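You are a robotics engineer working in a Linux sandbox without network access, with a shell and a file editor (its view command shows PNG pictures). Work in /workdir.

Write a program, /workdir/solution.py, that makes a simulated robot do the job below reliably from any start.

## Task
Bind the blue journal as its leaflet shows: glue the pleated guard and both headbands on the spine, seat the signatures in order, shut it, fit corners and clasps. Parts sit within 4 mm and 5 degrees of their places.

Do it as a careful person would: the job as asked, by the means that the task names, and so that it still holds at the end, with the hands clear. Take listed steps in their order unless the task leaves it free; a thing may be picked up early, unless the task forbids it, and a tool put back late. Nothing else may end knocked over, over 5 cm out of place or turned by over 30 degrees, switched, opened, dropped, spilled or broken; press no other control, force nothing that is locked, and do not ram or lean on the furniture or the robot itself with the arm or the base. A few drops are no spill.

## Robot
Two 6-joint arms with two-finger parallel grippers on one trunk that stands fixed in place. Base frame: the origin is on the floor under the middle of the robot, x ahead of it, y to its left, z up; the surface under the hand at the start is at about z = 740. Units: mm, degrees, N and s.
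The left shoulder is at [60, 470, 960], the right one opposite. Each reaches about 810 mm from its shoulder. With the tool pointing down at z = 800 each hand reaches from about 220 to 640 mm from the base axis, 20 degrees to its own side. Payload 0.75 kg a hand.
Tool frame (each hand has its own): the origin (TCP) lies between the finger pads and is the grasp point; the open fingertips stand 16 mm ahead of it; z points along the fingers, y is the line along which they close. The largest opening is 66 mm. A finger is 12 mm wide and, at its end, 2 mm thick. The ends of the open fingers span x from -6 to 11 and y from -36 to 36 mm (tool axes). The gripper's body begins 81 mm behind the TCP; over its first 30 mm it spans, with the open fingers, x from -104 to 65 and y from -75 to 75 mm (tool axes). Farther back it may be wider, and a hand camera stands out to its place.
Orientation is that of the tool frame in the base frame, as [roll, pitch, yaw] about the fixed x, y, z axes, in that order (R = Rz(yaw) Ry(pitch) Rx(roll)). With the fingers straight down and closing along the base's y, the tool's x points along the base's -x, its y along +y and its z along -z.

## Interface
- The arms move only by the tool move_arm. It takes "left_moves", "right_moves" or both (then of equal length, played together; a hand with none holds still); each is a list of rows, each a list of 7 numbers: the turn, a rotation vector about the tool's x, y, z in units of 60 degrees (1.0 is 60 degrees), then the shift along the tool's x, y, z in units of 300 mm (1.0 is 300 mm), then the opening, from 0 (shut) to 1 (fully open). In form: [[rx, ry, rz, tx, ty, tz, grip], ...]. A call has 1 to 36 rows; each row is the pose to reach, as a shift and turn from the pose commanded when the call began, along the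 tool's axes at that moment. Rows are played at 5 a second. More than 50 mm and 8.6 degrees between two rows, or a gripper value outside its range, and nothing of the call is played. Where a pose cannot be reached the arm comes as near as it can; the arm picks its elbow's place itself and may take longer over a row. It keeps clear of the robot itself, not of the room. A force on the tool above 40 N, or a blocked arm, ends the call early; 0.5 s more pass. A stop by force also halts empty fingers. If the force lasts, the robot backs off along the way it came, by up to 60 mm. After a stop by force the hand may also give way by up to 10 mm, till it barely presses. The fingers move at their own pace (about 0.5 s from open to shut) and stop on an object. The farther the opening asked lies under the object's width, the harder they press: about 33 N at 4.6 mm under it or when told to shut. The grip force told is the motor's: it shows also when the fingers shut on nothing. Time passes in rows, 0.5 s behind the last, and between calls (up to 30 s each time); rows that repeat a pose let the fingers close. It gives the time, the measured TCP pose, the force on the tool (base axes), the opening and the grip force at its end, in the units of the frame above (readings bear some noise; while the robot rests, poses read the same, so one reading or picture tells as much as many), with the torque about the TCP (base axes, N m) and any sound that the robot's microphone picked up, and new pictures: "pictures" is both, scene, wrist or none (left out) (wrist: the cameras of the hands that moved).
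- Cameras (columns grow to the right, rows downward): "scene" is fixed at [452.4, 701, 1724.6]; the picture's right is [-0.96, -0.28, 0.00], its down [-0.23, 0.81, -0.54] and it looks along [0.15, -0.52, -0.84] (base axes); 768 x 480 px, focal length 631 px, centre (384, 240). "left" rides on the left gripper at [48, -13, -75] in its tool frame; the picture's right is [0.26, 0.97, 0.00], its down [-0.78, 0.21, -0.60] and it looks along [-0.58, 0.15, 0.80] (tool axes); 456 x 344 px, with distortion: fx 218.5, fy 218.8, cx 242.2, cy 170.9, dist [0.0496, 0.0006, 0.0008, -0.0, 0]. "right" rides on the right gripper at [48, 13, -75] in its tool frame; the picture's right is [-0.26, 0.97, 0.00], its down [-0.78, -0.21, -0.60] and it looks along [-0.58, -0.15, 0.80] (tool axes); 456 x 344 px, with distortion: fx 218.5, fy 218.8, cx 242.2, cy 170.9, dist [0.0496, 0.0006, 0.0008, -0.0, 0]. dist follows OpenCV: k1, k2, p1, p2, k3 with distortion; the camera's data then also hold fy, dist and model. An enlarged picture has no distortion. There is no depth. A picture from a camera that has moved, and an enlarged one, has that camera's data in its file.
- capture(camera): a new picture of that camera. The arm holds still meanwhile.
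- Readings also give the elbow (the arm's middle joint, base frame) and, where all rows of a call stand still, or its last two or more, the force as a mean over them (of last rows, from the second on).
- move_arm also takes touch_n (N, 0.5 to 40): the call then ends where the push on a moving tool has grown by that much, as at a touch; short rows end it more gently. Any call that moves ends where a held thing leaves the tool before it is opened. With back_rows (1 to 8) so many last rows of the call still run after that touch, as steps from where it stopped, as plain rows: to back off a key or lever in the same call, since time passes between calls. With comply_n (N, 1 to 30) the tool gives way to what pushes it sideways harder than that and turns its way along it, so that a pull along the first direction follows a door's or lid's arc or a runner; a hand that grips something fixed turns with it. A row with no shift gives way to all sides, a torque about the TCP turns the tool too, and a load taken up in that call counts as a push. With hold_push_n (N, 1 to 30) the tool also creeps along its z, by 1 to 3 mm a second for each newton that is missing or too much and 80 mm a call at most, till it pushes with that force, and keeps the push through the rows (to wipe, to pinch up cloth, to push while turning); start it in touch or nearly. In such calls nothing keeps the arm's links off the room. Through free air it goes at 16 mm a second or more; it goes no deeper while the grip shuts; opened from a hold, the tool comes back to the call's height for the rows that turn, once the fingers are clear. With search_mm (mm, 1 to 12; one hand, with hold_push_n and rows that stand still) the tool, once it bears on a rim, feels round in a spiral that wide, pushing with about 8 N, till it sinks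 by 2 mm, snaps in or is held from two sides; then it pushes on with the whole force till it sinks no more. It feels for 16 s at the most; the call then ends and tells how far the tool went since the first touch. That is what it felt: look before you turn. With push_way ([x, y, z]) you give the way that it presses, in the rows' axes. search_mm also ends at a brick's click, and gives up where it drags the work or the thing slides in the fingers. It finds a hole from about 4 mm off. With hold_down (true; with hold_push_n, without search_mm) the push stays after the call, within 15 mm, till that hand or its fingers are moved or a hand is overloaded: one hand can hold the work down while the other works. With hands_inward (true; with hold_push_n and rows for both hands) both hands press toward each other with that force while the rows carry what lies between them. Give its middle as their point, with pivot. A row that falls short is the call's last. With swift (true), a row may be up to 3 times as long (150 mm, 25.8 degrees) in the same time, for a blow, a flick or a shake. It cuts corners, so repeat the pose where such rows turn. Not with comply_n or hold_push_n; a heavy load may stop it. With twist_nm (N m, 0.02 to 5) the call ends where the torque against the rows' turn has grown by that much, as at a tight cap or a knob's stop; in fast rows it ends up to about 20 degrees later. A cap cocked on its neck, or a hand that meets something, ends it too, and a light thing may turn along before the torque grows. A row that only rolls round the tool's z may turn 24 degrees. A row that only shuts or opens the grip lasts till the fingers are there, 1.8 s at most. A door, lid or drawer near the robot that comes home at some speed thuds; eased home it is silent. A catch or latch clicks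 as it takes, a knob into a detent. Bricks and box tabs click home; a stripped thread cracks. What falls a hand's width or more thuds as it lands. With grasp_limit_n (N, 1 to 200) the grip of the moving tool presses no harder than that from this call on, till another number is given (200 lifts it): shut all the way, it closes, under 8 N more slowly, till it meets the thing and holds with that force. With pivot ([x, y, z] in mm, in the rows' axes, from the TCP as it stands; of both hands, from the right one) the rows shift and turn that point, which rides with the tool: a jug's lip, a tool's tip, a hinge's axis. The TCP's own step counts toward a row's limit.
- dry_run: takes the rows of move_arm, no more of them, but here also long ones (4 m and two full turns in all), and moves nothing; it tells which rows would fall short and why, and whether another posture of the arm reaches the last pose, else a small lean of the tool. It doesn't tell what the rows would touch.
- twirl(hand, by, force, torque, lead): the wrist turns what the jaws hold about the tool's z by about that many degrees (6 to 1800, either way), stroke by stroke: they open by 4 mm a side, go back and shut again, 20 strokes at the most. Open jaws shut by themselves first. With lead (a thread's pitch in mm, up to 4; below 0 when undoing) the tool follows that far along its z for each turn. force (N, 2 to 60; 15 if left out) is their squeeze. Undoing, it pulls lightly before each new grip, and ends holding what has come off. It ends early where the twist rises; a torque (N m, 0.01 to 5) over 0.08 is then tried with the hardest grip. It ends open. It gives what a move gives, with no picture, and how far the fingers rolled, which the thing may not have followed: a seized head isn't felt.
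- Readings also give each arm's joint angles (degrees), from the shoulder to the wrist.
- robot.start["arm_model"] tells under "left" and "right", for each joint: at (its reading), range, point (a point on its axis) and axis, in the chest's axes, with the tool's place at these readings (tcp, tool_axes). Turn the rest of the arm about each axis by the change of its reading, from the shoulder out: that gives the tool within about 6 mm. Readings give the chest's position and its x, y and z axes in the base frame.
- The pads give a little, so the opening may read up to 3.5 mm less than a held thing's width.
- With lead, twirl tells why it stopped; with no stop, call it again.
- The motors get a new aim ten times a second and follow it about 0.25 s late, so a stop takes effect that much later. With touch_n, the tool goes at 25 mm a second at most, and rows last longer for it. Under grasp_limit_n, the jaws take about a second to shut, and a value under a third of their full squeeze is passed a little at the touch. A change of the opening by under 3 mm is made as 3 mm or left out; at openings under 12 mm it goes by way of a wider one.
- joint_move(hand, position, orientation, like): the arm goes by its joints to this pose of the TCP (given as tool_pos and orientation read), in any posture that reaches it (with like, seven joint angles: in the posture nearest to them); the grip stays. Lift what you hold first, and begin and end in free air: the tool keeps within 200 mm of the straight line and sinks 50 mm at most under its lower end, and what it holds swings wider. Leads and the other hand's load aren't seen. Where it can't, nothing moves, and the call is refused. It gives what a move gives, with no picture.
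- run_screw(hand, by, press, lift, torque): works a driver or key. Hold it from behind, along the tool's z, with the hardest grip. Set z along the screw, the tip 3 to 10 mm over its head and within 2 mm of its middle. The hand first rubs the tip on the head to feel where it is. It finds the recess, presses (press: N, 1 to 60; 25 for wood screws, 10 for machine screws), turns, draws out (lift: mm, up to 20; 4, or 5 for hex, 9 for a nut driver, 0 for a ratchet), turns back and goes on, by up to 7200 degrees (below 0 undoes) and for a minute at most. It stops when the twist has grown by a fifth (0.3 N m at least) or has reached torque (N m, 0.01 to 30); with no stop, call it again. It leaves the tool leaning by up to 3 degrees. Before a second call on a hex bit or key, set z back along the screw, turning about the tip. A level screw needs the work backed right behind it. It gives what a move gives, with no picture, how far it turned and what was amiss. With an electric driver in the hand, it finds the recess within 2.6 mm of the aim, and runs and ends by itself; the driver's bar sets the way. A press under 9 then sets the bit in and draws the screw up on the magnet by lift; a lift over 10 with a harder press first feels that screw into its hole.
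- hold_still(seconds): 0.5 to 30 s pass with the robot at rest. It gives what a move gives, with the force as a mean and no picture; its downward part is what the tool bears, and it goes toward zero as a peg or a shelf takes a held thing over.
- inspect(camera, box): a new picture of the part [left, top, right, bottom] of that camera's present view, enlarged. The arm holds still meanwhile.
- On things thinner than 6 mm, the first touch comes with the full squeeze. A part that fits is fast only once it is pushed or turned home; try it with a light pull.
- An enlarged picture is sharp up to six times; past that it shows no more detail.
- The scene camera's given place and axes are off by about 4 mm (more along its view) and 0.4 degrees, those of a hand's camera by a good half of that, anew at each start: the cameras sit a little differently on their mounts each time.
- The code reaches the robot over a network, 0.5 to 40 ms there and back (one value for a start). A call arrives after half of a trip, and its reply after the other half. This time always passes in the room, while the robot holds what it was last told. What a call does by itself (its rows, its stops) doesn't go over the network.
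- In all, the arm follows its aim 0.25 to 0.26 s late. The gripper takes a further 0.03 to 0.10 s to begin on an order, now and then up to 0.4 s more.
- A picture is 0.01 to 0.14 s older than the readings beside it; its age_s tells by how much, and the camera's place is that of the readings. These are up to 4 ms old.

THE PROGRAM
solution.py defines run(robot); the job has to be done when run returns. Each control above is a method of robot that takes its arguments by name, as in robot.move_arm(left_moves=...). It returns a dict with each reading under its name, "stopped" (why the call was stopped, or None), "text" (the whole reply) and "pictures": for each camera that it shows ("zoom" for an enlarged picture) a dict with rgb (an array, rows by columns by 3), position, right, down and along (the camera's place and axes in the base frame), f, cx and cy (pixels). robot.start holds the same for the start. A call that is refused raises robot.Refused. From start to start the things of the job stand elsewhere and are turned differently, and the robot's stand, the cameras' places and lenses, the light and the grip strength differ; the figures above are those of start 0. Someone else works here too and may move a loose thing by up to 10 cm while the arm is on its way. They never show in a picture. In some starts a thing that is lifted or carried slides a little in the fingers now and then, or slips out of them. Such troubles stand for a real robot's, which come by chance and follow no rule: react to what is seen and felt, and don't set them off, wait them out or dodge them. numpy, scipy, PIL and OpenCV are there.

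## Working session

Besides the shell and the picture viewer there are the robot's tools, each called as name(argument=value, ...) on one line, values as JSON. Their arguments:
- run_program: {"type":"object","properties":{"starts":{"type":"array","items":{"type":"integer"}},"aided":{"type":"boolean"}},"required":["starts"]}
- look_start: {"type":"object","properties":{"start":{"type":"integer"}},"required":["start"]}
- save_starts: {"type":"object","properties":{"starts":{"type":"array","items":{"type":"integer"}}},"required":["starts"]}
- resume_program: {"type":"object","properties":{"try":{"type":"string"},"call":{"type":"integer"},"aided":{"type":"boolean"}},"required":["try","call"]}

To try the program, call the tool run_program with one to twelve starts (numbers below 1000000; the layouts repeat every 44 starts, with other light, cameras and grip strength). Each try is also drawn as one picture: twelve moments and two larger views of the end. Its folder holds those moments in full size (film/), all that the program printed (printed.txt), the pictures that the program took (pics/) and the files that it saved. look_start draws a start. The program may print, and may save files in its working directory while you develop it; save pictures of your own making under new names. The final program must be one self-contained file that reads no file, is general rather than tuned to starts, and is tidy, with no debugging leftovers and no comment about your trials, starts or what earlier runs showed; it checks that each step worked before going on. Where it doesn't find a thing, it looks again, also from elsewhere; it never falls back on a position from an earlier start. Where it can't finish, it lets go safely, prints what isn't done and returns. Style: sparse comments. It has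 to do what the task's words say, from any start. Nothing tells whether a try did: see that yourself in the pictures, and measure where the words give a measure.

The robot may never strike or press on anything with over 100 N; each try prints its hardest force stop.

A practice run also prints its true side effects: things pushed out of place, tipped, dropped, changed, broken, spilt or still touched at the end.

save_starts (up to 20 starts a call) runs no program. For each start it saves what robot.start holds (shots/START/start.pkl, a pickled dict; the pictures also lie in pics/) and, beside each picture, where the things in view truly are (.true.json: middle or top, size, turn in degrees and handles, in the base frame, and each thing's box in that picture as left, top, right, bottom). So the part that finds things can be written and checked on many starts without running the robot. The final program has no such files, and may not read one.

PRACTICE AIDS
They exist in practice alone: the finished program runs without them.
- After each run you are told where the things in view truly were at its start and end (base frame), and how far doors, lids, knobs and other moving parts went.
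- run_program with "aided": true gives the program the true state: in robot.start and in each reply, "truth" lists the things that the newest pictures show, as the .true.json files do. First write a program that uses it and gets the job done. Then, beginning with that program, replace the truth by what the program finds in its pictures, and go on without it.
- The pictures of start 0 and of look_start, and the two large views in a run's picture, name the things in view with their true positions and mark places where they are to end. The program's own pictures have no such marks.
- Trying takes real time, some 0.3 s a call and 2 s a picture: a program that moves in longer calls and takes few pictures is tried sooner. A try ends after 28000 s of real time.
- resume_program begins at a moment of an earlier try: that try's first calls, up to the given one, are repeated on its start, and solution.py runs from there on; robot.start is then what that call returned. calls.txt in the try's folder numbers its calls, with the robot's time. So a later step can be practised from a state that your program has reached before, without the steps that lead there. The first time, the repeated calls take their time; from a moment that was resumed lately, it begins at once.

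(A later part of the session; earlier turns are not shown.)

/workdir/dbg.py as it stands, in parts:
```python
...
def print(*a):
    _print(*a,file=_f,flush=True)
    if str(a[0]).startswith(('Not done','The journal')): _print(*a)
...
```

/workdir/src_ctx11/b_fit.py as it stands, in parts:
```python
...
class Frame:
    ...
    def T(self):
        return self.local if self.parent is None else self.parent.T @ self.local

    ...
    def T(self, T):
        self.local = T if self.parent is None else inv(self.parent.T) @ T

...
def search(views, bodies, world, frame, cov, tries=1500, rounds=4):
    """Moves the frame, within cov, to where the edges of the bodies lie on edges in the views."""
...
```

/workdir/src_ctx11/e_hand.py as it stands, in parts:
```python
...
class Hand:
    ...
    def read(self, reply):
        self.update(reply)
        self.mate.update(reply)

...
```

```bash
cd /workdir && for s in 95 102 107; do echo "--- $s"; ./lg $s '==|take|bring|down|lower|letgo|opened|fitted|STRAY|Trouble' 250 '^== 4 ' '^== 6 ' | grep -v '^  down [0-9-]*:.*81' | tail -22; done
```

```text
--- 95
  take end=[0 0 0.5 0.1 0 0] gap=34.80 what=headband est=[405.0 -270.1 755.8][0.1 0] true=[412.0 -273.0 756.0]y-174T0
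  bring miss=[0.2 0.3 0 0.2 0 0.3] what=headband est=[460.3 -0.4 803.1][-0.2 0] true=[470.0 -3.0 803.0]y-91T0
  down 18:-0.5,0.3,-0.1 15:-0.6,0.2,-2.4 12:-1.2,-0.3,-1.9 10:-1.0,0.1,0.4 7:-1.1,0.6,-0.7 4:-0.5,1.2,1.0
  lower miss=[-0.5 1.2 5.0 0.1 0.1 0.1] what=headband est=[460.1 1.1 787.0][0.1 0.1] true=[469.0 -2.0 787.0]y-91T0
  down 2:3.0,1.2,5.0 1:1.5,-2.6,0 0:1.0,-1.3,2.0
  bring miss=[0.4 -0.4 -0.9 0.2 0 -0.2] what=headband est=[458.9 -0.3 804.0][-0.2 0] true=[468.0 -4.0 804.0]y-91T0
  down 18:-0.4,0.5,-0.4 15:-1.0,-0.1,-0.5 13:-1.2,-0.1,-1.3 10:-1.8,-1.0,-3.0 7:-0.5,0.6,-1.8 4:-0.4,0.8,0.4
  lower miss=[-0.4 0.8 4.4 0.2 -0.2 0.1] what=headband est=[459.0 0.2 786.5][0.2 -0.2] true=[468.0 -3.0 786.0]y-91T0
  down 2:3.1,0.8,4.4 1:2.5,-1.5,3.0 0:0.3,-1.0,3.0
  letgo miss=[-0.8 -1.1 3.1 -0.3 0.2 -0.1] age=155.20 what=headband est=[456.0 -1.7 785.1][-0.3 0.2] true=[465.0 -5.0 785.0]y-91T0
  opened [-0.1 0 0.5 0.4 -0.3 0.1]
  fitted share=0.50 mm=1.74 degrees=1.31 what=headband est=[457.7 -1.9 781.6][0 1.1] true=[467.0 -5.0 782.0]y-92T10
== 5 a headband call 446 clock 510 cpu 72
  take end=[0.4 -0.4 0.8 0 0 0.3] gap=34.80 what=headband est=[450.1 -376.2 755.9][0 0] true=[456.0 -379.0 756.0]y160T0
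  bring miss=[-0.3 -0.2 0.2 0.2 -0.1 -0.1] what=headband est=[293.9 0.7 802.9][-0.2 0.1] true=[303.0 -1.0 803.0]y89T0
  down 18:0.0,-0.2,0.3 15:0.0,0.2,0.3 13:-0.3,1.0,0.6 10:0.2,-0.1,-0.8 7:0.3,-0.4,0.1 4:-0.2,-0.6,-0.6
  lower miss=[-0.2 -0.6 3.4 -0.2 -0.1 0] what=headband est=[293.3 -0.1 785.6][-0.1 0] true=[303.0 -2.0 785.0]y89T0
  down 2:-3.7,-0.6,3.4 1:-0.3,0.4,3.8
  letgo miss=[0.7 0.3 3.8 0 0 0] age=196.70 what=headband est=[296.7 0.9 785.9][0 0.1] true=[306.0 -1.0 786.0]y89T0
  opened [0.1 0 0 0 0.1 0.1]
  fitted share=0.63 mm=1.19 degrees=0.48 what=headband est=[296.5 1.0 781.4][-0.5 0] true=[306.0 -1.0 782.0]y89T0
== 6 the red signature call 503 clock 584 cpu 82
--- 102
  take end=[1.4 0.1 1.2 0.1 -0.1 -0.1] gap=34.80 what=headband est=[385.9 -266.5 755.9][0.2 0] true=[378.0 -268.0 756.0]y30T0
  bring miss=[-0.4 -0.8 -1.1 -0.2 0 0.1] what=headband est=[449.5 1.7 804.1][0.2 0] true=[443.0 1.0 804.0]y89T0
  down 18:0.2,0.7,0.6 15:-0.6,0.2,-0.2 13:-0.2,-0.5,-0.5 10:-0.2,-0.2,-0.8 7:-0.5,-0.5,-1.0 4:-0.8,-0.8,-1.6
  lower miss=[-0.8 -0.8 2.4 -0.4 0.2 0.1] what=headband est=[448.3 -0.1 784.5][-0.4 0.2] true=[441.0 -1.0 785.0]y90T1
  down 2:2.7,-0.8,2.4 1:2.0,0.4,2.2 0:0.7,-0.2,2.9
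  letgo miss=[-0.2 -0.2 2.9 0 -0.1 -0.2] age=129.70 what=headband est=[446.4 0.7 785.0][0 -0.1] true=[440.0 0 785.0]y89T0
  opened [0 -0.2 0 0 0 0]
  fitted share=0.61 mm=0.41 degrees=0.86 what=headband est=[446.1 0.6 781.7][-0.4 -0.2] true=[440.0 0 782.0]y89T0
== 5 a headband call 490 clock 590 cpu 73
  take end=[1.2 0 1.4 -0.1 -0.2 -0.2] gap=34.80 what=headband est=[355.7 -358.8 755.9][0 0] true=[349.0 -359.0 756.0]y60T0
  bring miss=[0.1 0.4 1.0 -0.1 0 0.1] what=headband est=[283.4 1.3 802.1][0.1 0] true=[277.0 1.0 802.0]y90T1
  down 18:-0.3,-0.6,-0.3 15:0.2,-0.1,1.0 13:0.4,0.5,0.8 10:0.3,-0.4,0.5 7:0.2,-0.2,-0.1 4:0.2,-0.2,-0.4
  lower miss=[0.2 -0.2 3.6 0.2 0 -0.1] what=headband est=[283.7 1.5 785.7][0.3 0] true=[277.0 1.0 786.0]y90T1
  down 2:-3.3,-0.2,3.6 1:-1.8,1.0,3.9 0:0.0,0.2,3.3
  letgo miss=[1.0 0.2 3.4 -0.2 0 0] age=161.40 what=headband est=[287.1 1.8 785.4][-0.1 -0.1] true=[280.0 1.0 786.0]y90T0
  opened [0.4 -2.3 -1.9 -0.4 0.2 0.1]
  STRAYED what=headband was=0.49 now=0.63
  fitted share=0.63 mm=2.79 degrees=5.14 what=headband est=[283.6 2.6 781.9][-0.2 -5.1] true=[278.0 1.0 782.0]y90T7
Trouble: the binding board is not where it was
== 5 a headband call 569 clock 693 cpu 85
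  fitted share=0.55 mm=2.30 degrees=1.29 what=headband est=[284.0 1.2 780.6][0.8 -0.9] true=[278.0 1.0 782.0]y90T7
== 6 the red signature call 575 clock 703 cpu 86
--- 107
  take end=[1.0 -1.9 0.4 -0.2 0 -0.4] gap=34.80 what=headband est=[364.2 -370.4 755.9][0 0] true=[357.0 -369.0 756.0]y0T0
  bring miss=[0.1 -0.2 -0.4 -0.1 0.3 -0.1] what=headband est=[448.0 1.0 803.5][0.1 -0.3] true=[443.0 1.0 803.0]y-90T0
  down 18:-0.3,0.6,0.8 15:-0.6,0.7,0.9 12:-0.8,0.8,0.2 10:-1.8,-0.7,-4.0 7:-1.5,-0.4,-2.5 4:-0.3,0.5,-0.2
  lower miss=[-0.2 0.5 3.7 -0.1 0 0] what=headband est=[447.7 1.2 785.8][-0.1 0] true=[442.0 1.0 786.0]y-91T0
  down 2:3.3,0.5,3.7 1:2.4,-1.9,1.7 0:1.3,-1.1,4.1
  bring miss=[0.6 -0.6 -0.7 0 0 0] what=headband est=[446.5 0.9 803.8][0 0] true=[441.0 1.0 804.0]y-91T0
  down 18:-0.6,0.7,0.7 15:-0.8,0.3,-1.4 13:-1.1,0.8,-0.1 10:-1.0,0.7,-0.5 7:-0.9,1.3,0.9 4:-0.1,0.7,1.0
  lower miss=[-0.1 0.7 5.0 0.2 0 0.3] what=headband est=[447.0 1.1 787.1][0.2 0] true=[441.0 2.0 787.0]y-91T0
  down 2:3.4,0.7,5.0 1:1.9,-2.4,1.9 0:1.2,-1.4,2.9
  letgo miss=[0.2 -1.3 2.9 0 0.1 -0.7] age=164 what=headband est=[444.8 -1.0 785.1][0 0.1] true=[439.0 -1.0 785.0]y-92T0
  opened [0 1.0 1.8 0 -0.1 -0.1]
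  fitted share=0.62 mm=1.27 degrees=0.37 what=headband est=[444.2 -0.9 781.3][0 -0.3] true=[439.0 0 782.0]y-90T0
== 5 a headband call 498 clock 578 cpu 82
  take end=[0.1 -0.5 0.8 0 0.1 0] gap=34.80 what=headband est=[418.8 -262.1 755.9][0 0] true=[412.0 -261.0 756.0]y162T0
  bring miss=[0.1 -0.4 0.2 -0.1 0.2 -0.1] what=headband est=[281.0 1.3 802.9][0.1 -0.2] true=[276.0 3.0 803.0]y-90T0
  down 18:-0.3,-0.5,0.4 15:-0.3,-0.4,0.1 13:-0.2,0.1,-0.6 10:-0.2,-0.1,-0.1 7:-0.5,-0.4,0.0 4:-0.6,-0.8,-1.1
  lower miss=[-0.5 -0.8 3.0 -0.2 -0.1 0] what=headband est=[280.6 0 785.1][-0.2 -0.1] true=[276.0 1.0 785.0]y-91T0
  down 2:-4.0,-0.7,3.0 1:0.5,0.3,3.5
  letgo miss=[1.4 0.3 3.5 0.1 0.1 0] age=187 what=headband est=[285.0 1.1 785.6][0.1 0.1] true=[280.0 2.0 785.0]y-91T0
  opened [0.2 1.0 0.5 -0.2 0 0.1]
  fitted share=0.71 mm=0.88 degrees=0.55 what=headband est=[284.3 1.2 781.5][-0.2 0.4] true=[280.0 2.0 782.0]y-91T2
== 6 the red signature call 558 clock 638 cpu 88
```

```bash
cd /workdir && cat show.py; ./lg 95 'look' 170 '^== 4 ' '^== 5 ' | tail -5;  ./lg 102 'look' 170 '^== 5 ' '^== 6 ' | tail -5
```

```text
import sys,pickle,glob,re
exec(open('/workdir/dev.py').read())
d=sys.argv[1] if '/' in sys.argv[1] else sorted(glob.glob(f'/workdir/runs/*_start{sys.argv[1]}'))[-1]
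raw=sys.argv[2].startswith('!')
L=[l for l in pickle.load(open(d+'/log.pkl','rb')) if re.search(sys.argv[2].lstrip('!'),l['name'])]
a=sys.argv[4].split(':') if len(sys.argv)>4 else ['','']
L=L[slice(*[int(x) if x else None for x in a])];cols=int(sys.argv[3]) if len(sys.argv)>3 else 3
ims=[];w=min(1300//cols,650)
for l in L:
    im=cv2.imdecode(l['pic']['jpg'] if raw or l.get('shown') is None else l['shown'],1);im=cv2.resize(im,(w,int(w*im.shape[0]/im.shape[1])),interpolation=cv2.INTER_AREA);cv2.putText(im,l['name'],(3,14),0,.5,(0,0,0),3);cv2.putText(im,l['name'],(3,14),0,.5,(255,255,0),1);ims.append(im)
sheet(ims,cols);print(d,len(ims))
  look128 0.78 | tool [0 0.4 0.1 -0.1 -0.3 -0.2] | tool [-0.4 0.4 0.9 0.1 -0.2 0] | headband 0.75 [0 0 -0.1 -0.1 -0.2 -0.1] | case 0.79 [0.6 -0.4 0 0 0 -0.2] | pleated gu
  look132 0.78 | tool [0.1 -0.3 0.1 -0.1 -0.1 -0.1] | tool [0 0.3 0.3 0 0 0] | headband 0.73 [0 0 0.1 -0.1 -0.2 -0.1] | case 0.79 [0 -0.1 0 0 0 0] | pleated guard 0.73 [0
  look136 0.78 | tool [0.2 0.4 0 -0.1 0 -0.1] | tool [0.2 0 -0.1 0 0 0] | headband 0.76 [0 0 -0.1 0 -0.1 0] | case 0.77 [-1.4 -0.4 0 0 0 -0.2] | pleated guard 0.68 [0.1 0
  look140 0.79 | tool [0 0.2 0 -0.1 -0.1 0] | tool [0.2 -0.1 0.3 -0.1 -0.1 0] | headband 0.75 [0.1 0.1 -0.1 -0.1 0 0.1] | case 0.80 [-0.1 0.1 0 0 0 0.1] | pleated guard 0
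  look144 0.7 | tool [-0.3 0.1 -0.2 0.1 -0.4 0] | tool [0.1 0.2 0.5 0 -0.2 0] | headband 0.50 [2.1 0.2 -0.5 0 1.1 -0.6] | case 0.70 [-0.5 -0.1 0 0 0 -0.1] | pleated guard
  look158 0.72 | tool [-0.4 -0.1 0 0.1 0.2 0.2] | tool [-0.3 -0.1 -0.4 0 0.1 0.1] | headband 0.55 [0.1 0 0.4 -0.2 0 0] | case 0.75 [-0.1 1.2 0 0 0 0.2] | pleated guard 0.
  look162 0.69 | tool [-0.6 -0.1 -0.6 0 0.2 0.1] | tool [-0.2 0.2 0.2 0 0 0] | headband 0.62 [0.1 0 0 0 0.1 0] | case 0.71 [-0.1 0 0 0 0 0] | pleated guard 0.64 [-0.1 0 0
  look166 0.74 | tool [-0.4 -0.3 0.2 0.1 0.1 0] | tool [0 -0.2 -0.5 0 0.1 -0.2] | headband 0.63 [-2.8 1.2 -0.1 -0.3 -5.1 0.4] | case 0.75 [0 -0.6 0 0 0 -0.1] | pleated gu
  at locate:1005 < look:1013 < look:1347 < verify:1991 < fit:1981 < fit_band:2037
  look172 0.73 | tool [0.6 -0.4 0.4 0.1 0.1 0.1] | tool [-0.7 0.3 -0.4 0 0.2 0.1] | headband 0.55 [-2.7 -0.5 -1.4 0.8 -0.9 0.5] | case 0.73 [0.5 0.1 0 0 0 -0.1] | pleated
```

```bash
cd /workdir && python3 show.py 95 '!^(138|140|142|144):' 2 && cp v/m.png v/m1.png; python3 show.py 102 '!^(160|162|164|166):' 2
```

```text
/workdir/runs/054_start95 4
/workdir/runs/054_start102 4
```

View /workdir/v/m1.png

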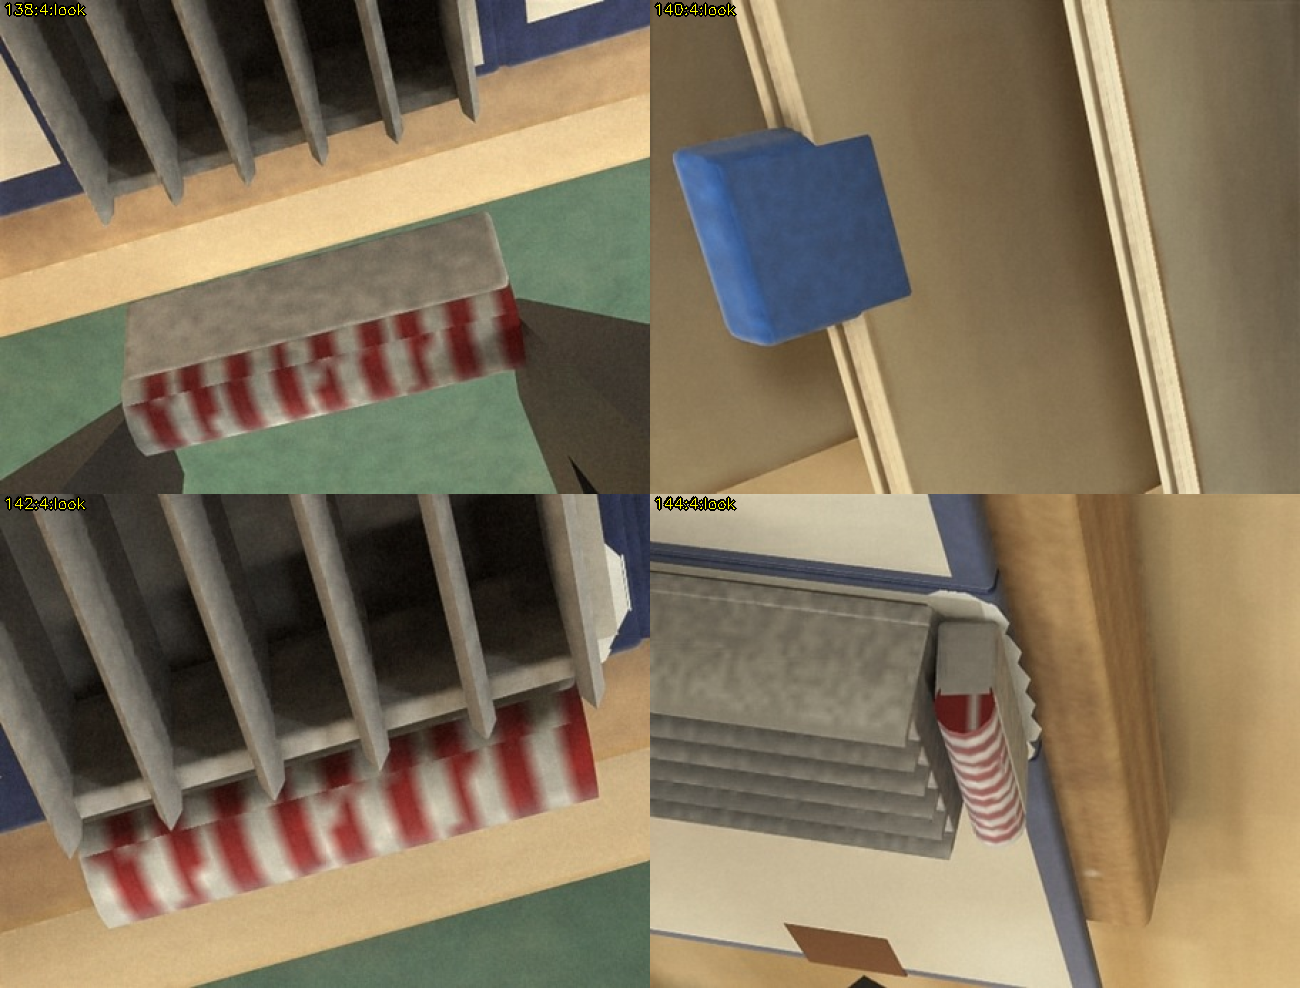

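View /workdir/v/m.png

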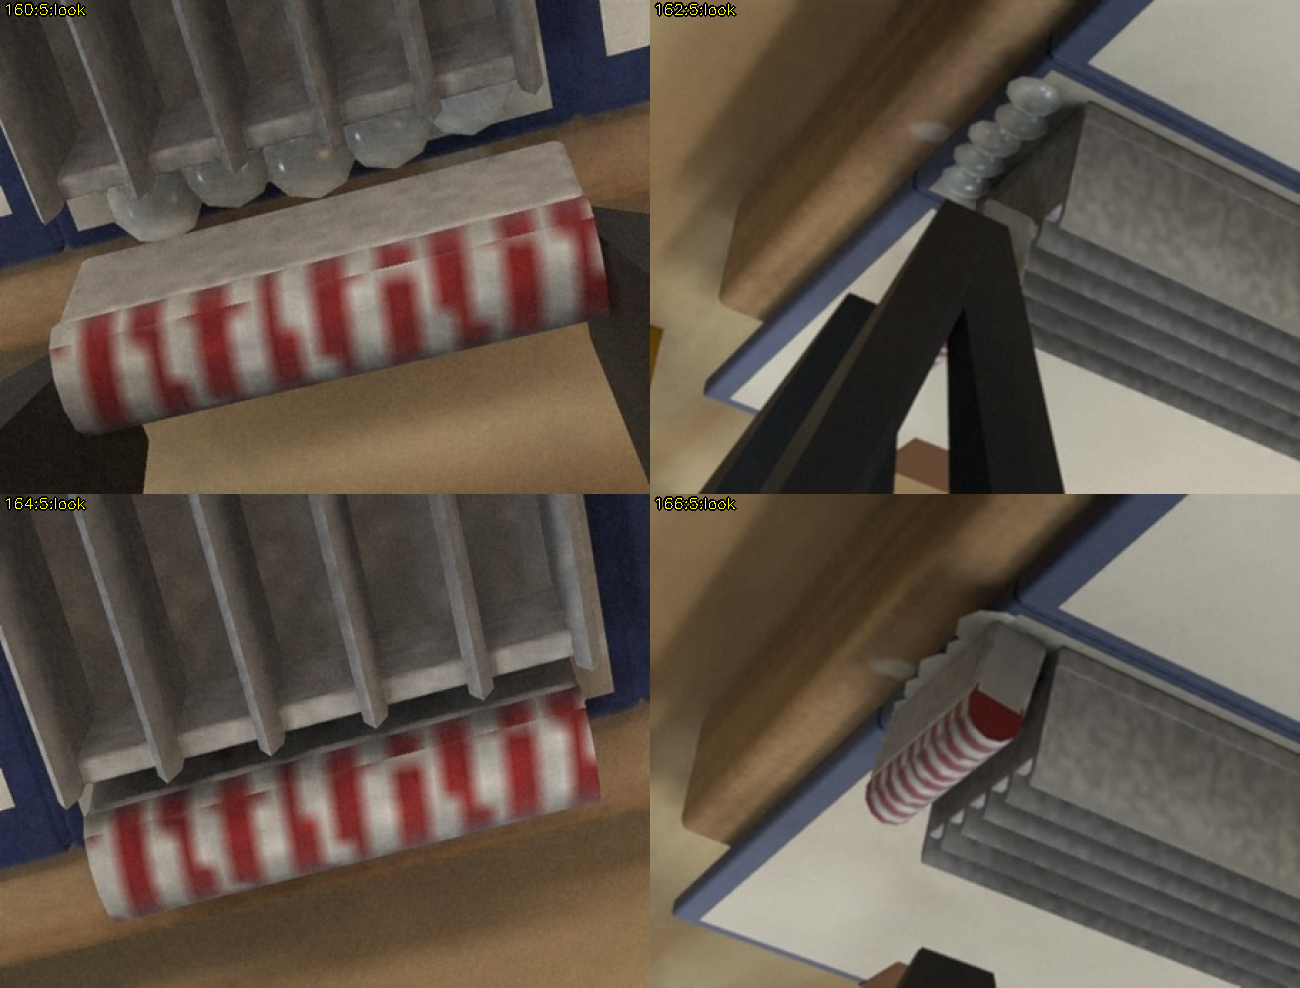

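```bash
cd /workdir && cat > t75.py <<'E'
import glob,re,sys,numpy as np
rows=[]
for d in sorted(sum([glob.glob(f'runs/{r}_*') for r in sys.argv[1:]],[])):
    try: L=open(d+'/log.txt').read().split('\n')
    except: continue
    for i,l in enumerate(L):
        if l.startswith('== '): step=int(l.split()[1]) if l.split()[1].isdigit() else -1
        if l.strip().startswith('letgo') and 'headband' in l:
            m=np.array(re.search(r'miss=\[([^]]*)\]',l).group(1).split(),float)
            t0=re.search(r'true=\[([^]]*)\]y\S+T(\d+)',l)
            op=next((x for x in L[i:i+4] if 'opened' in x),'')
            f=next((x for x in L[i:i+8] if x.strip().startswith('fitted')),'')
            t1=re.search(r'true=\[([^]]*)\]y\S+T(\d+)',f)
            cs=next((re.search(r'case \S+ \[([^]]*)\]',x).group(1).split()[0] for x in L[i:i+8] if 'look' in x and '| case' in x),'')
            if not(t0 and t1): continue
            way=1 if step==4 else -1
            a,b=(np.array(t.group(1).split(),float) for t in (t0,t1))
            rows.append((round(m[0]*way,1),f"{d[5:].replace('_start',':'):8} way{way:+d} out={m[0]*way:+.1f} h={m[2]:.1f} T{t0.group(2)}->T{t1.group(2):2} d={(b-a)*[way,1,1]} case={cs} {op.strip()[:26]}"))
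for _,r in sorted(rows): print(r)
E
python3 t75.py 051 052 053 054
```

```text
054:111  way+1 out=-2.2 h=3.0 T0->T0  d=[ 0.  0. -3.] case=-2.3 opened [-0.3 0.3 -0.0 0.1 
054:113  way-1 out=-2.1 h=4.0 T0->T0  d=[ 1.  0. -4.] case=1.3 opened [1.2 -0.1 -0.1 0.1 
053:94   way+1 out=-2.0 h=3.6 T0->T0  d=[ 0. -1. -4.] case=-1.9 
053:91   way-1 out=-1.9 h=4.7 T1->T0  d=[-0.  0. -5.] case=1.4 
054:96   way+1 out=-1.9 h=2.7 T0->T0  d=[ 1.  0. -3.] case=-2.2 opened [-0.8 -0.2 -0.0 -0.
053:97   way-1 out=-1.7 h=3.2 T0->T0  d=[-0.  0. -3.] case=2.5 
053:91   way+1 out=-1.5 h=2.7 T0->T0  d=[ 1.  0. -3.] case=-2.1 
054:98   way-1 out=-1.5 h=4.7 T1->T0  d=[-0.  0. -5.] case=1.5 opened [-0.1 -0.1 0.0 0.0 
053:88   way+1 out=-1.4 h=4.4 T0->T0  d=[ 1.  0. -4.] case=-1.4 
053:88   way-1 out=-1.4 h=4.0 T0->T0  d=[ 1.  0. -4.] case=0.8 
054:107  way-1 out=-1.4 h=3.5 T0->T2  d=[-0.  0. -3.] case=0.2 opened [0.2 1.0 0.5 -0.2 0
054:100  way-1 out=-1.3 h=3.7 T0->T0  d=[-0.  0. -4.] case=-0.0 opened [-0.0 -0.5 -0.1 -0.
053:107  way-1 out=-1.2 h=3.7 T1->T0  d=[ 2.  0. -4.] case=0.5 
051:72   way-1 out=-1.1 h=0.8 T0->T0  d=[-0.  0.  0.] case=1.6 
053:97   way+1 out=-1.1 h=4.4 T0->T0  d=[ 1.  0. -5.] case=-0.4 
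053:98   way-1 out=-1.1 h=3.5 T0->T0  d=[ 1.  0. -4.] case=-0.0 
054:111  way-1 out=-1.1 h=3.1 T0->T0  d=[-0.  0. -4.] case=0.4 opened [-0.2 -0.5 0.4 -0.3
054:88   way-1 out=-1.1 h=4.0 T0->T0  d=[ 1.  0. -4.] case=0.5 opened [-0.4 -1.6 -1.6 -0.
053:103  way+1 out=-1.0 h=3.7 T0->T0  d=[ 0.  0. -3.] case=-1.5 
053:113  way+1 out=-1.0 h=5.7 T0->T0  d=[ 0. -1. -5.] case=-1.0 
053:90   way-1 out=-1.0 h=3.2 T1->T0  d=[-0.  0. -4.] case=0.3 
053:94   way-1 out=-1.0 h=2.0 T1->T0  d=[-0.  0. -2.] case=1.2 
054:102  way-1 out=-1.0 h=3.4 T0->T7  d=[ 2.  0. -4.] case=0.0 opened [0.4 -2.3 -1.9 -0.4
053:103  way-1 out=-0.8 h=3.0 T0->T0  d=[ 1.  0. -3.] case=0.4 
053:104  way+1 out=-0.8 h=3.9 T0->T0  d=[ 0.  0. -5.] case=-1.1 
053:113  way-1 out=-0.8 h=2.8 T0->T0  d=[-0.  0. -3.] case=0.2 
053:90   way+1 out=-0.8 h=3.3 T0->T0  d=[ 1.  0. -3.] case=-0.7 
054:94   way-1 out=-0.8 h=3.9 T0->T0  d=[ 2.  0. -4.] case=0.1 opened [0.2 0.0 -0.1 0.0 -
054:95   way+1 out=-0.8 h=3.1 T0->T10 d=[ 2.  0. -3.] case=-0.5 opened [-0.1 -0.0 0.5 0.4 
053:114  way+1 out=-0.7 h=4.2 T1->T0  d=[ 0.  0. -4.] case=-1.4 
054:95   way-1 out=-0.7 h=3.8 T0->T0  d=[-0.  0. -4.] case=0.1 opened [0.1 -0.0 0.0 -0.0 
053:102  way-1 out=-0.6 h=7.9 T0->T0  d=[-0.  1. -8.] case=-0.6 
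053:104  way-1 out=-0.6 h=3.2 T0->T0  d=[ 1.  0. -3.] case=-0.0 
054:100  way+1 out=-0.6 h=5.3 T1->T0  d=[ 0.  0. -5.] case=-1.4 opened [-0.0 -0.3 0.3 -0.1
054:101  way-1 out=-0.6 h=2.2 T0->T0  d=[-0.  0. -3.] case=0.5 opened [0.2 -0.2 0.2 0.0 -
051:75   way+1 out=-0.5 h=3.1 T1->T0  d=[ 0.  0. -3.] case=-1.9 
053:102  way+1 out=-0.5 h=3.4 T0->T0  d=[-1.  0. -4.] case=-0.9 
054:110  way-1 out=-0.5 h=3.5 T0->T0  d=[-0.  0. -3.] case=0.3 opened [-0.1 -0.6 0.2 -0.2
054:88   way+1 out=-0.5 h=4.6 T0->T0  d=[-1. -1. -5.] case=-1.2 opened [-2.4 0.8 -0.9 -0.0
054:94   way+1 out=-0.5 h=0.1 T0->T0  d=[0. 0. 0.] case=-0.8 opened [-0.2 -0.1 0.6 -0.1
054:98   way+1 out=-0.5 h=3.8 T0->T0  d=[ 0.  0. -4.] case=-0.4 opened [-1.7 1.6 0.7 0.3 -
051:64   way+1 out=-0.4 h=0.8 T0->T0  d=[-1.  1. -1.] case=-1.9 
054:110  way+1 out=-0.4 h=2.1 T0->T0  d=[ 0.  0. -2.] case=-0.9 opened [-1.8 0.9 -0.5 0.1 
054:113  way+1 out=-0.4 h=6.2 T0->T0  d=[ 0.  0. -6.] case=-1.6 opened [0.1 0.9 0.4 0.3 -0
053:107  way+1 out=-0.3 h=2.9 T0->T0  d=[ 0.  0. -3.] case=-0.9 
051:45   way+1 out=-0.2 h=2.4 T0->T0  d=[ 0.  0. -3.] case=-0.1 
054:102  way+1 out=-0.2 h=2.9 T0->T0  d=[ 0.  0. -3.] case=-0.8 opened [-0.0 -0.2 -0.0 -0.
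053:114  way-1 out=-0.1 h=3.6 T1->T0  d=[-0.  0. -3.] case=1.6 
054:101  way+1 out=-0.1 h=1.2 T0->T0  d=[ 0. -1. -1.] case=-0.5 opened [-0.2 0.1 0.3 0.0 -
051:49   way+1 out=+0.0 h=2.8 T1->T0  d=[ 0.  0. -3.] case=-0.8 
051:75   way-1 out=+0.0 h=1.6 T1->T0  d=[-0.  0. -2.] case=-0.3 
053:98   way+1 out=-0.0 h=-0.2 T0->T0  d=[0. 0. 0.] case=-0.4 
051:48   way+1 out=+0.1 h=2.8 T0->T0  d=[ 0.  0. -2.] case=-1.1 
051:49   way-1 out=+0.1 h=2.4 T0->T0  d=[-0.  0. -2.] case=-0.1 
051:55   way-1 out=+0.1 h=8.2 T1->T0  d=[-0. -1. -8.] case=0.4 
051:61   way-1 out=+0.1 h=7.7 T0->T0  d=[-0.  0. -7.] case=1.5 
051:61   way+1 out=+0.2 h=3.4 T0->T0  d=[ 0.  1. -3.] case=-0.9 
054:107  way+1 out=+0.2 h=2.9 T0->T0  d=[ 0.  1. -3.] case=-0.5 opened [0.0 1.0 1.8 0.0 -0
051:48   way-1 out=+0.3 h=1.7 T0->T0  d=[-0.  0. -1.] case=0.1 
054:96   way-1 out=+0.3 h=3.1 T0->T0  d=[-0.  0. -3.] case=0.4 opened [0.7 -0.6 -0.3 -0.0
051:64   way-1 out=+0.4 h=2.0 T0->T0  d=[-0.  0. -2.] case=0.1 
051:72   way+1 out=+0.5 h=0.4 T0->T0  d=[0. 0. 1.] case=0.2 
051:45   way-1 out=+0.6 h=1.1 T0->T0  d=[-0.  0. -1.] case=-0.0 
051:55   way+1 out=+0.8 h=-0.2 T0->T0  d=[0. 0. 0.] case=-0.6 
```

```bash
cd /workdir && cat > t76.py <<'E'
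import glob,re,sys,numpy as np
R={1:[],-1:[]}
for d in sorted(sum([glob.glob(f'runs/{r}_*') for r in sys.argv[1:]],[])):
    L=open(d+'/log.txt').read().split('\n')
    for i,l in enumerate(L):
        if l.startswith('== '): step=int(l.split()[1]) if l.split()[1].isdigit() else -1
        if l.strip().startswith('lower') and 'headband' in l and step in(4,5) and L[i-1].strip().startswith('down 18'):
            p=np.array([re.split('[:,]',x) for x in L[i-1].split()[1:]],float)
            way=1 if step==4 else -1
            R[way].append([p[0,1]*way,p[1,1]*way,p[-1,1]*way,p[-1,2],p[-1,3],p[-1,0],np.hypot(p[-1,1],p[-1,2])])
np.set_printoptions(precision=1,suppress=True,linewidth=200)
for w,r in R.items():
    r=np.array(r);print(w,len(r))
    for n,c in zip('out18 out15 outEnd y z h norm'.split(),r.T): print(' ',n,np.percentile(c,[0,10,25,50,75,90,100]))
E
python3 t76.py 053 054
```

```text
1 36
  out18 [-0.9 -0.6 -0.4 -0.2  0.   0.3  2.3]
  out15 [-1.4 -0.9 -0.7 -0.3  0.   0.4  2.1]
  outEnd [-1.3 -1.1 -0.5 -0.   0.3  1.2  2.2]
  y [-2.4 -0.7 -0.2  0.2  0.7  1.1  2. ]
  z [-2.4 -1.4 -0.6  0.4  1.   1.8  3.6]
  h [4. 4. 4. 4. 4. 4. 6.]
  norm [0.1 0.3 0.4 0.9 1.3 2.  2.6]
-1 26
  out18 [-0.7 -0.5 -0.2  0.1  0.2  0.3  0.5]
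  out15 [-1.  -0.6 -0.3  0.   0.3  0.4  1.6]
  outEnd [-1.2 -0.5 -0.3  0.2  0.6  1.2  1.8]
  y [-2.4 -1.1 -0.8 -0.5  0.3  0.7  1.3]
  z [-1.9 -1.2 -0.4 -0.1  0.3  0.8  1.2]
  h [4. 4. 4. 4. 4. 4. 8.]
  norm [0.3 0.5 0.7 0.8 1.2 2.  2.4]
```

```bash
cd /workdir && for s in 111 88 98 113 101; do echo "--- $s"; ./lg $s '==|square|pressed|fitted|opened|letgo' 200 '^== 13 ' | sed -E 's/est=\[[^]]*\]\[[^]]*\] //; s/true=\[[^]]*\]y[-0-9]+//; s/ call.*//; s/share=[0-9.]+ //; s/age=0 //; s/what=//; s/degrees=/d/' | awk '/^==/{printf "\n%s",$2;next}{printf " |%s",$0}' | sed -E 's/ +/ /g; s/miss=\[([^ ]+ [^ ]+ [^ ]+) [^]]*\]/[\1]/g; s/opened \[([^ ]+ [^ ]+ [^ ]+) [^]]*\]/op[\1]/g' | cut -c1-250; echo; done
```

```text
--- 111

13 | square angles=[89.4 90.2] true [89.5, 90.3]
14 | letgo [-1.1 0.9 0] clasp T0 | op[-0.1 0 -0.2] | fitted mm=1.20 d1.19 clasp T0 true [89.4, 91.3]
15 | letgo [-0.8 0.9 0.5] clasp T1 | op[-0.1 0.1 0] | fitted mm=1 d1.25 clasp T0 true [88.9, 91.8]
16 | letgo [0.8 0.3 -0.8] corner T3 | op[0 -0.1 -0.2] | fitted mm=2.06 d6.10 corner T1 true [88.8, 91.9]
17 | letgo [-1.3 0.3 -0.1] corner T1 | op[-0.7 -0.6 -2.9] | fitted mm=2.07 d1.40 corner T1 true [88.8, 91.9]
18 | letgo [-0.8 0.5 0.5] corner T2 | op[-0.4 -0.4 -1.4] | fitted mm=1.26 d1.43 corner T2 true [88.7, 91.9]
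19 | letgo [1.2 -0.2 0.2] corner T3 | op[-0.2 0.2 -0.3] | fitted mm=2.13 d0.61 corner T2 true [88.6, 92.0]
20 | square angles=[88.5 92.0] true [88.6, 92.0] | pressed [-0.5 0.2 -1.7] gap=55 | square angles=[88.9 91.8] true [89.1, 91.9] | op[0.1 0 0] | op[-0.4 -0.6 -0.2]
end

--- 88

13 | square angles=[90.6 90.3] true [90.6, 90.4]
14 | letgo [0 -0.1 0.3] clasp T1 | op[-0.2 0.2 -1.0] | fitted mm=0.35 d0.87 clasp T0 true [90.6, 90.4]
15 | letgo [0.2 0 1.2] clasp T1 | op[0.4 -0.1 -2.5] | fitted mm=0.39 d1.36 clasp T0 true [90.6, 90.4]
16 | letgo [1.7 1.2 1.6] corner T4 | op[-1.2 -0.3 -4.7] | fitted mm=2.24 d1.25 corner T1 true [91.4, 89.8]
17 | letgo [-0.6 0.2 -0.1] corner T2 | op[-0.2 -0.2 -0.7] | fitted mm=1.07 d1.71 corner T1 true [91.4, 89.8]
18 | letgo [-0.4 -0.2 0.4] corner T1 | op[-0.8 0.3 -2.0] | fitted mm=1.15 d1.26 corner T0 true [91.3, 89.8]
19 | letgo [2.6 -0.5 4.4] corner T2 | op[-0.8 -0.4 -4.8] | fitted mm=1.49 d1.30 corner T1 true [91.5, 89.1]
20 | square angles=[91.4 88.9] true [91.5, 89.1] | pressed [-0.4 0.1 -1.5] gap=55.10 | square angles=[91.1 89.4] true [91.4, 89.4] | op[0.2 0.2 0] | op[0.3 -0.1 0.1]
end

--- 98

13 | square angles=[90.3 90.0] true [90.4, 90.2]
14 | letgo [-1.2 1.1 -0.2] clasp T0 | op[-0.2 0.2 0.1] | fitted mm=1.57 d0.75 clasp T0 true [90.3, 90.6]
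15 | letgo [0.1 0 0.1] clasp T1 | op[0 -0.1 0] | fitted mm=0.59 d0.72 clasp T0 true [90.2, 90.7]
16 | letgo [0.7 1.9 4.1] corner T3 | op[1.3 -1.1 -1.4] | fitted mm=2.79 d1.42 corner T0 true [89.8, 90.8]
17 | letgo [-0.7 0 0.3] corner T2 | op[0 0.1 -1.4] | fitted mm=0.88 d1.44 corner T0 true [89.8, 90.8]
18 | letgo [-0.8 -0.7 0.1] corner T4 | op[0.3 -0.1 -0.7] | fitted mm=1.95 d3.73 corner T1 true [89.8, 90.8]
19 | letgo [1.7 1.0 4.6] corner T2 | op[-0.7 -1.4 -1.2] | fitted mm=1.88 d0.80 corner T2 true [89.2, 91.5]
20 | square angles=[89.0 91.2] true [89.2, 91.5] | pressed [-0.2 -0.2 -1.4] gap=55 | square angles=[89.6 91.1] true [89.8, 91.3] | op[0 0.1 0.1] | op[0.1 0.4 0.1]
end

--- 113

13 | square angles=[90.4 90.1] true [90.2, 90.5]
14 | letgo [-0.7 0.7 1.9] clasp T0 | op[0 -0.1 -1.2] | fitted mm=0.78 d1.14 clasp T0 true [90.2, 90.5]
15 | letgo [0 0.1 0.2] clasp T0 | op[0.1 -0.1 -0.3] | fitted mm=0.68 d1.19 clasp T0 true [90.2, 90.5]
16 | letgo [0.7 1.9 -0.2] corner T1 | op[-0.6 -1.0 -0.7] | fitted mm=2.42 d0.79 corner T1 true [89.4, 91.2]
17 | letgo [-1.7 0.7 0.8] corner T3 | op[0.5 -0.4 -1.1] | fitted mm=1.68 d2.60 corner T1 true [88.9, 91.5]
18 | letgo [-0.7 -0.3 0.2] corner T2 | op[-1.1 -0.1 -2.1] | fitted mm=1.31 d1.26 corner T1 true [88.7, 91.4]
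19 | letgo [0.6 0.7 0.4] corner T3 | op[-0.4 -0.7 -2.6] | fitted mm=1.52 d0.72 corner T2 true [88.5, 91.6]
20 | square angles=[88.5 91.2] true [88.5, 91.6] | pressed [-0.8 6.1 10.7] gap=54.70 | square angles=[87.5 91.5] true [88.0, 91.6] | pressed [-1.1 0 -2.7] gap=54.70 | square angles=[91.7 90.5] true [91.9, 90.8] | op[0.3 -0.1 0.1] | op[0.1 0 0]
end

--- 101

13 | square angles=[90.5 90.1] true [90.4, 90.4]
14 | letgo [-0.5 0.2 -0.1] clasp T1 | op[0 -0.2 -0.5] | fitted mm=0.88 d0.84 clasp T0 true [90.3, 90.4]
15 | letgo [-0.8 1.0 0.5] clasp T1 | op[0.4 -1.1 -1.8] | fitted mm=1.13 d0.99 clasp T0 true [90.0, 90.7]
16 | letgo [0.7 1.0 3.4] corner T3 | op[0.1 -0.6 -2.7] | fitted mm=2.02 d1.37 corner T0 true [89.9, 90.8]
17 | letgo [-0.7 0.5 1.2] corner T2 | op[-1.6 -0.2 -2.2] | fitted mm=1.25 d1.38 corner T0 true [89.7, 91.0]
18 | letgo [-0.8 0.3 0.4] corner T4 | op[-0.5 -1.0 -2.3] | fitted mm=1.61 d2.94 corner T1 true [89.6, 91.1]
19 | letgo [1.1 0.8 3.5] corner T2 | op[-0.6 -0.6 -1.1] | fitted mm=0.42 d0.74 corner T2 true [88.8, 92.0]
20 | square angles=[88.6 91.4] true [88.8, 92.0] | pressed [-0.5 -0.5 -0.4] gap=54.60 | square angles=[91.7 91.1] true [91.6, 91.6] | op[0.6 0 0] | op[0.2 -0.4 0]
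end
```

```bash
cd /workdir && ./lg 113 . 260 '^== 20 ' | head -14
```

```text
== 20 the last squaring of the boards call 1202 clock 1439 cpu 166
  look369 0.66 | tool [0.3 -0.5 0.9 0.1 0.2 0] | case 0.64 [-1.0 1.0 0 0 0 0.6] | front board 0.77 [0 0 0 -0.2 0 0] | back board 0.67 [0 0 0 0.2 0 0]
  square angles=[88.5 91.2] true [88.5, 91.6]
  plan what=case n=24 cost=3.46 awk=2.81 slants=[20.1 20.1] at=[0 0 107.0] open=66
  look373 0.76 | tool [-0.4 1.0 -0.6 -0.3 -0.1 -0.1] | tool [-0.2 -1.0 0.2 0.1 0.1 0.1] | case 0.71 [0.1 -3.0 0 0 0 -0.8] | front board 0.74 [0 0 0 -1.9 0 0] | back board 0.78 [0 0 0 -2.3 0 0]
  pressed miss=[-0.8 6.1 10.7 1.5 -0.9 0.1] gap=54.70
  loc 374 right 0.54 2712 [0.5 0 -0.1 -0.2 0.1 0]
  STRAYED what=front board was=0.36 now=0.59
  look375 0.59 | tool [0 -0.2 -0.1 0 0.1 0] | case 0.57 [-0.4 0.3 0 0 0 -1.1] | front board 0.59 [0 0.3 0.1 -2.8 0.6 0.2] | back board 0.61 [0 0 0 2.0 0 0]
  square angles=[87.5 91.5] true [88.0, 91.6]
  plan what=case n=24 cost=6.53 awk=5.89 slants=[20.1 20.1] at=[0 0 107.0] open=66
  loc 376 right 0.58 2853 [0.8 -1.7 1.4 0.1 0.3 -0.7]
  look379 0.73 | tool [-0.3 0.3 -1.6 -0.1 -0.1 -0.1] | tool [0 -1.1 0.1 0.1 0.1 0.1] | case 0.67 [0 -0.9 0 0 0 0.9] | front board 0.56 [-0.1 0 0.1 -1.2 -0.3 0] | back board 0.78 [0 0 0 -1.7 0 0]
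  pressed miss=[-1.1 0 -2.7 -0.4 0 0.1] gap=54.70
```

```bash
cd /workdir && python3 show.py 113 '^(369|371|373|375):' 2
```

```text
/workdir/runs/054_start113 4
```

View /workdir/v/m.png

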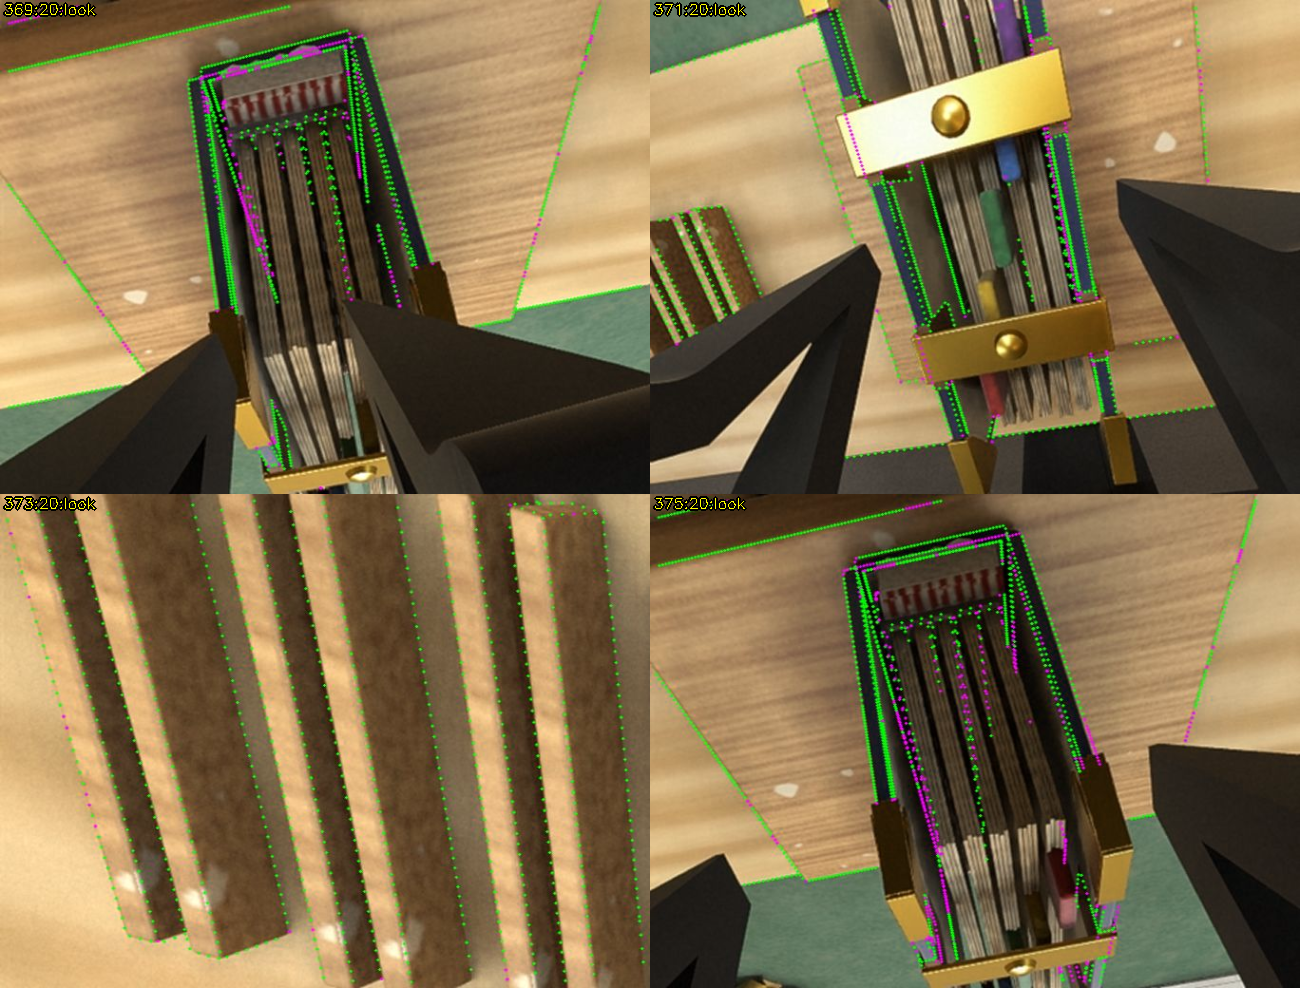

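```bash
cd /workdir && grep -l . runs/0{3[3-9],4*,5*}_*/log.txt | wc -l; grep -h -B2 'slipped from' runs/0{3[3-9],4*,5*}_*/log.txt | grep -v '^--' | cut -c1-130 | head -40; grep -c 'slipped from' runs/0{3[3-9],4*,5*}_*/log.txt | grep -v ':0'; sed -n 1,86p src/a_geom.py | grep -A8 'def over\|def above'
```

```text
76
  take end=[-0.5 0.4 0.3 -0.1 -0.0 0.1] gap=34.30 what=headband est=[571.6 -205.2 756.1][-0.0 0.1] true=[571.0 -193.0 756.0]y67T0
  >> 59 move_arm stopped in row 14 (right hand): the held thing left the tool; the commanded pose is now the measured one heard: t
Trouble: the headband slipped from the fingers
  >> 595 move_arm stopped in row 6 (left hand): the held thing left the tool; the commanded pose is now the measured one stopped i
  at check:757 < play:878 < follow:808 < line:811 < take:1543 < seat:2044
Trouble: the red signature slipped from the fingers
  >> 655 move_arm stopped in row 6 (left hand): the held thing left the tool; the commanded pose is now the measured one stopped i
  at check:757 < play:878 < follow:808 < line:811 < take:1543 < seat:2044
Trouble: the green signature slipped from the fingers
  >> 729 move_arm stopped in row 6 (left hand): the held thing left the tool; the commanded pose is now the measured one stopped i
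  at check:757 < play:878 < follow:808 < line:811 < take:1543 < seat:2070
Trouble: the purple signature slipped from the fingers
  >> 566 move_arm stopped in row 6 (left hand): the held thing left the tool; the commanded pose is now the measured one stopped i
  at check:757 < play:878 < follow:808 < line:811 < take:1543 < seat:2070
Trouble: the yellow signature slipped from the fingers
  >> 704 move_arm stopped in row 6 (left hand): the held thing left the tool; the commanded pose is now the measured one stopped i
  at check:757 < play:878 < follow:808 < line:811 < take:1543 < seat:2070
Trouble: the purple signature slipped from the fingers
  >> 838 move_arm stopped in row 6 (right hand): the held thing left the tool; the commanded pose is now the measured one heard: t
  at check:757 < play:878 < follow:808 < line:811 < take:1543 < fetch:1908
Trouble: the clasp slipped from the fingers
runs/037_start5/log.txt:1
runs/053_start103/log.txt:1
runs/053_start91/log.txt:1
runs/054_start100/log.txt:1
runs/054_start101/log.txt:1
runs/054_start110/log.txt:1
runs/054_start94/log.txt:1
def above(T, height):
    return pose(height * Z) @ T


def over(T, height):
    """A tool's pose drawn upward in the plane of its fingers."""
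    return pose(height * unit(Z - T[2, 1] * T[:3, 1])) @ T


def inv(T):
    return pose(-T[:3, :3].T @ T[:3, 3], T[:3, :3].T)
```

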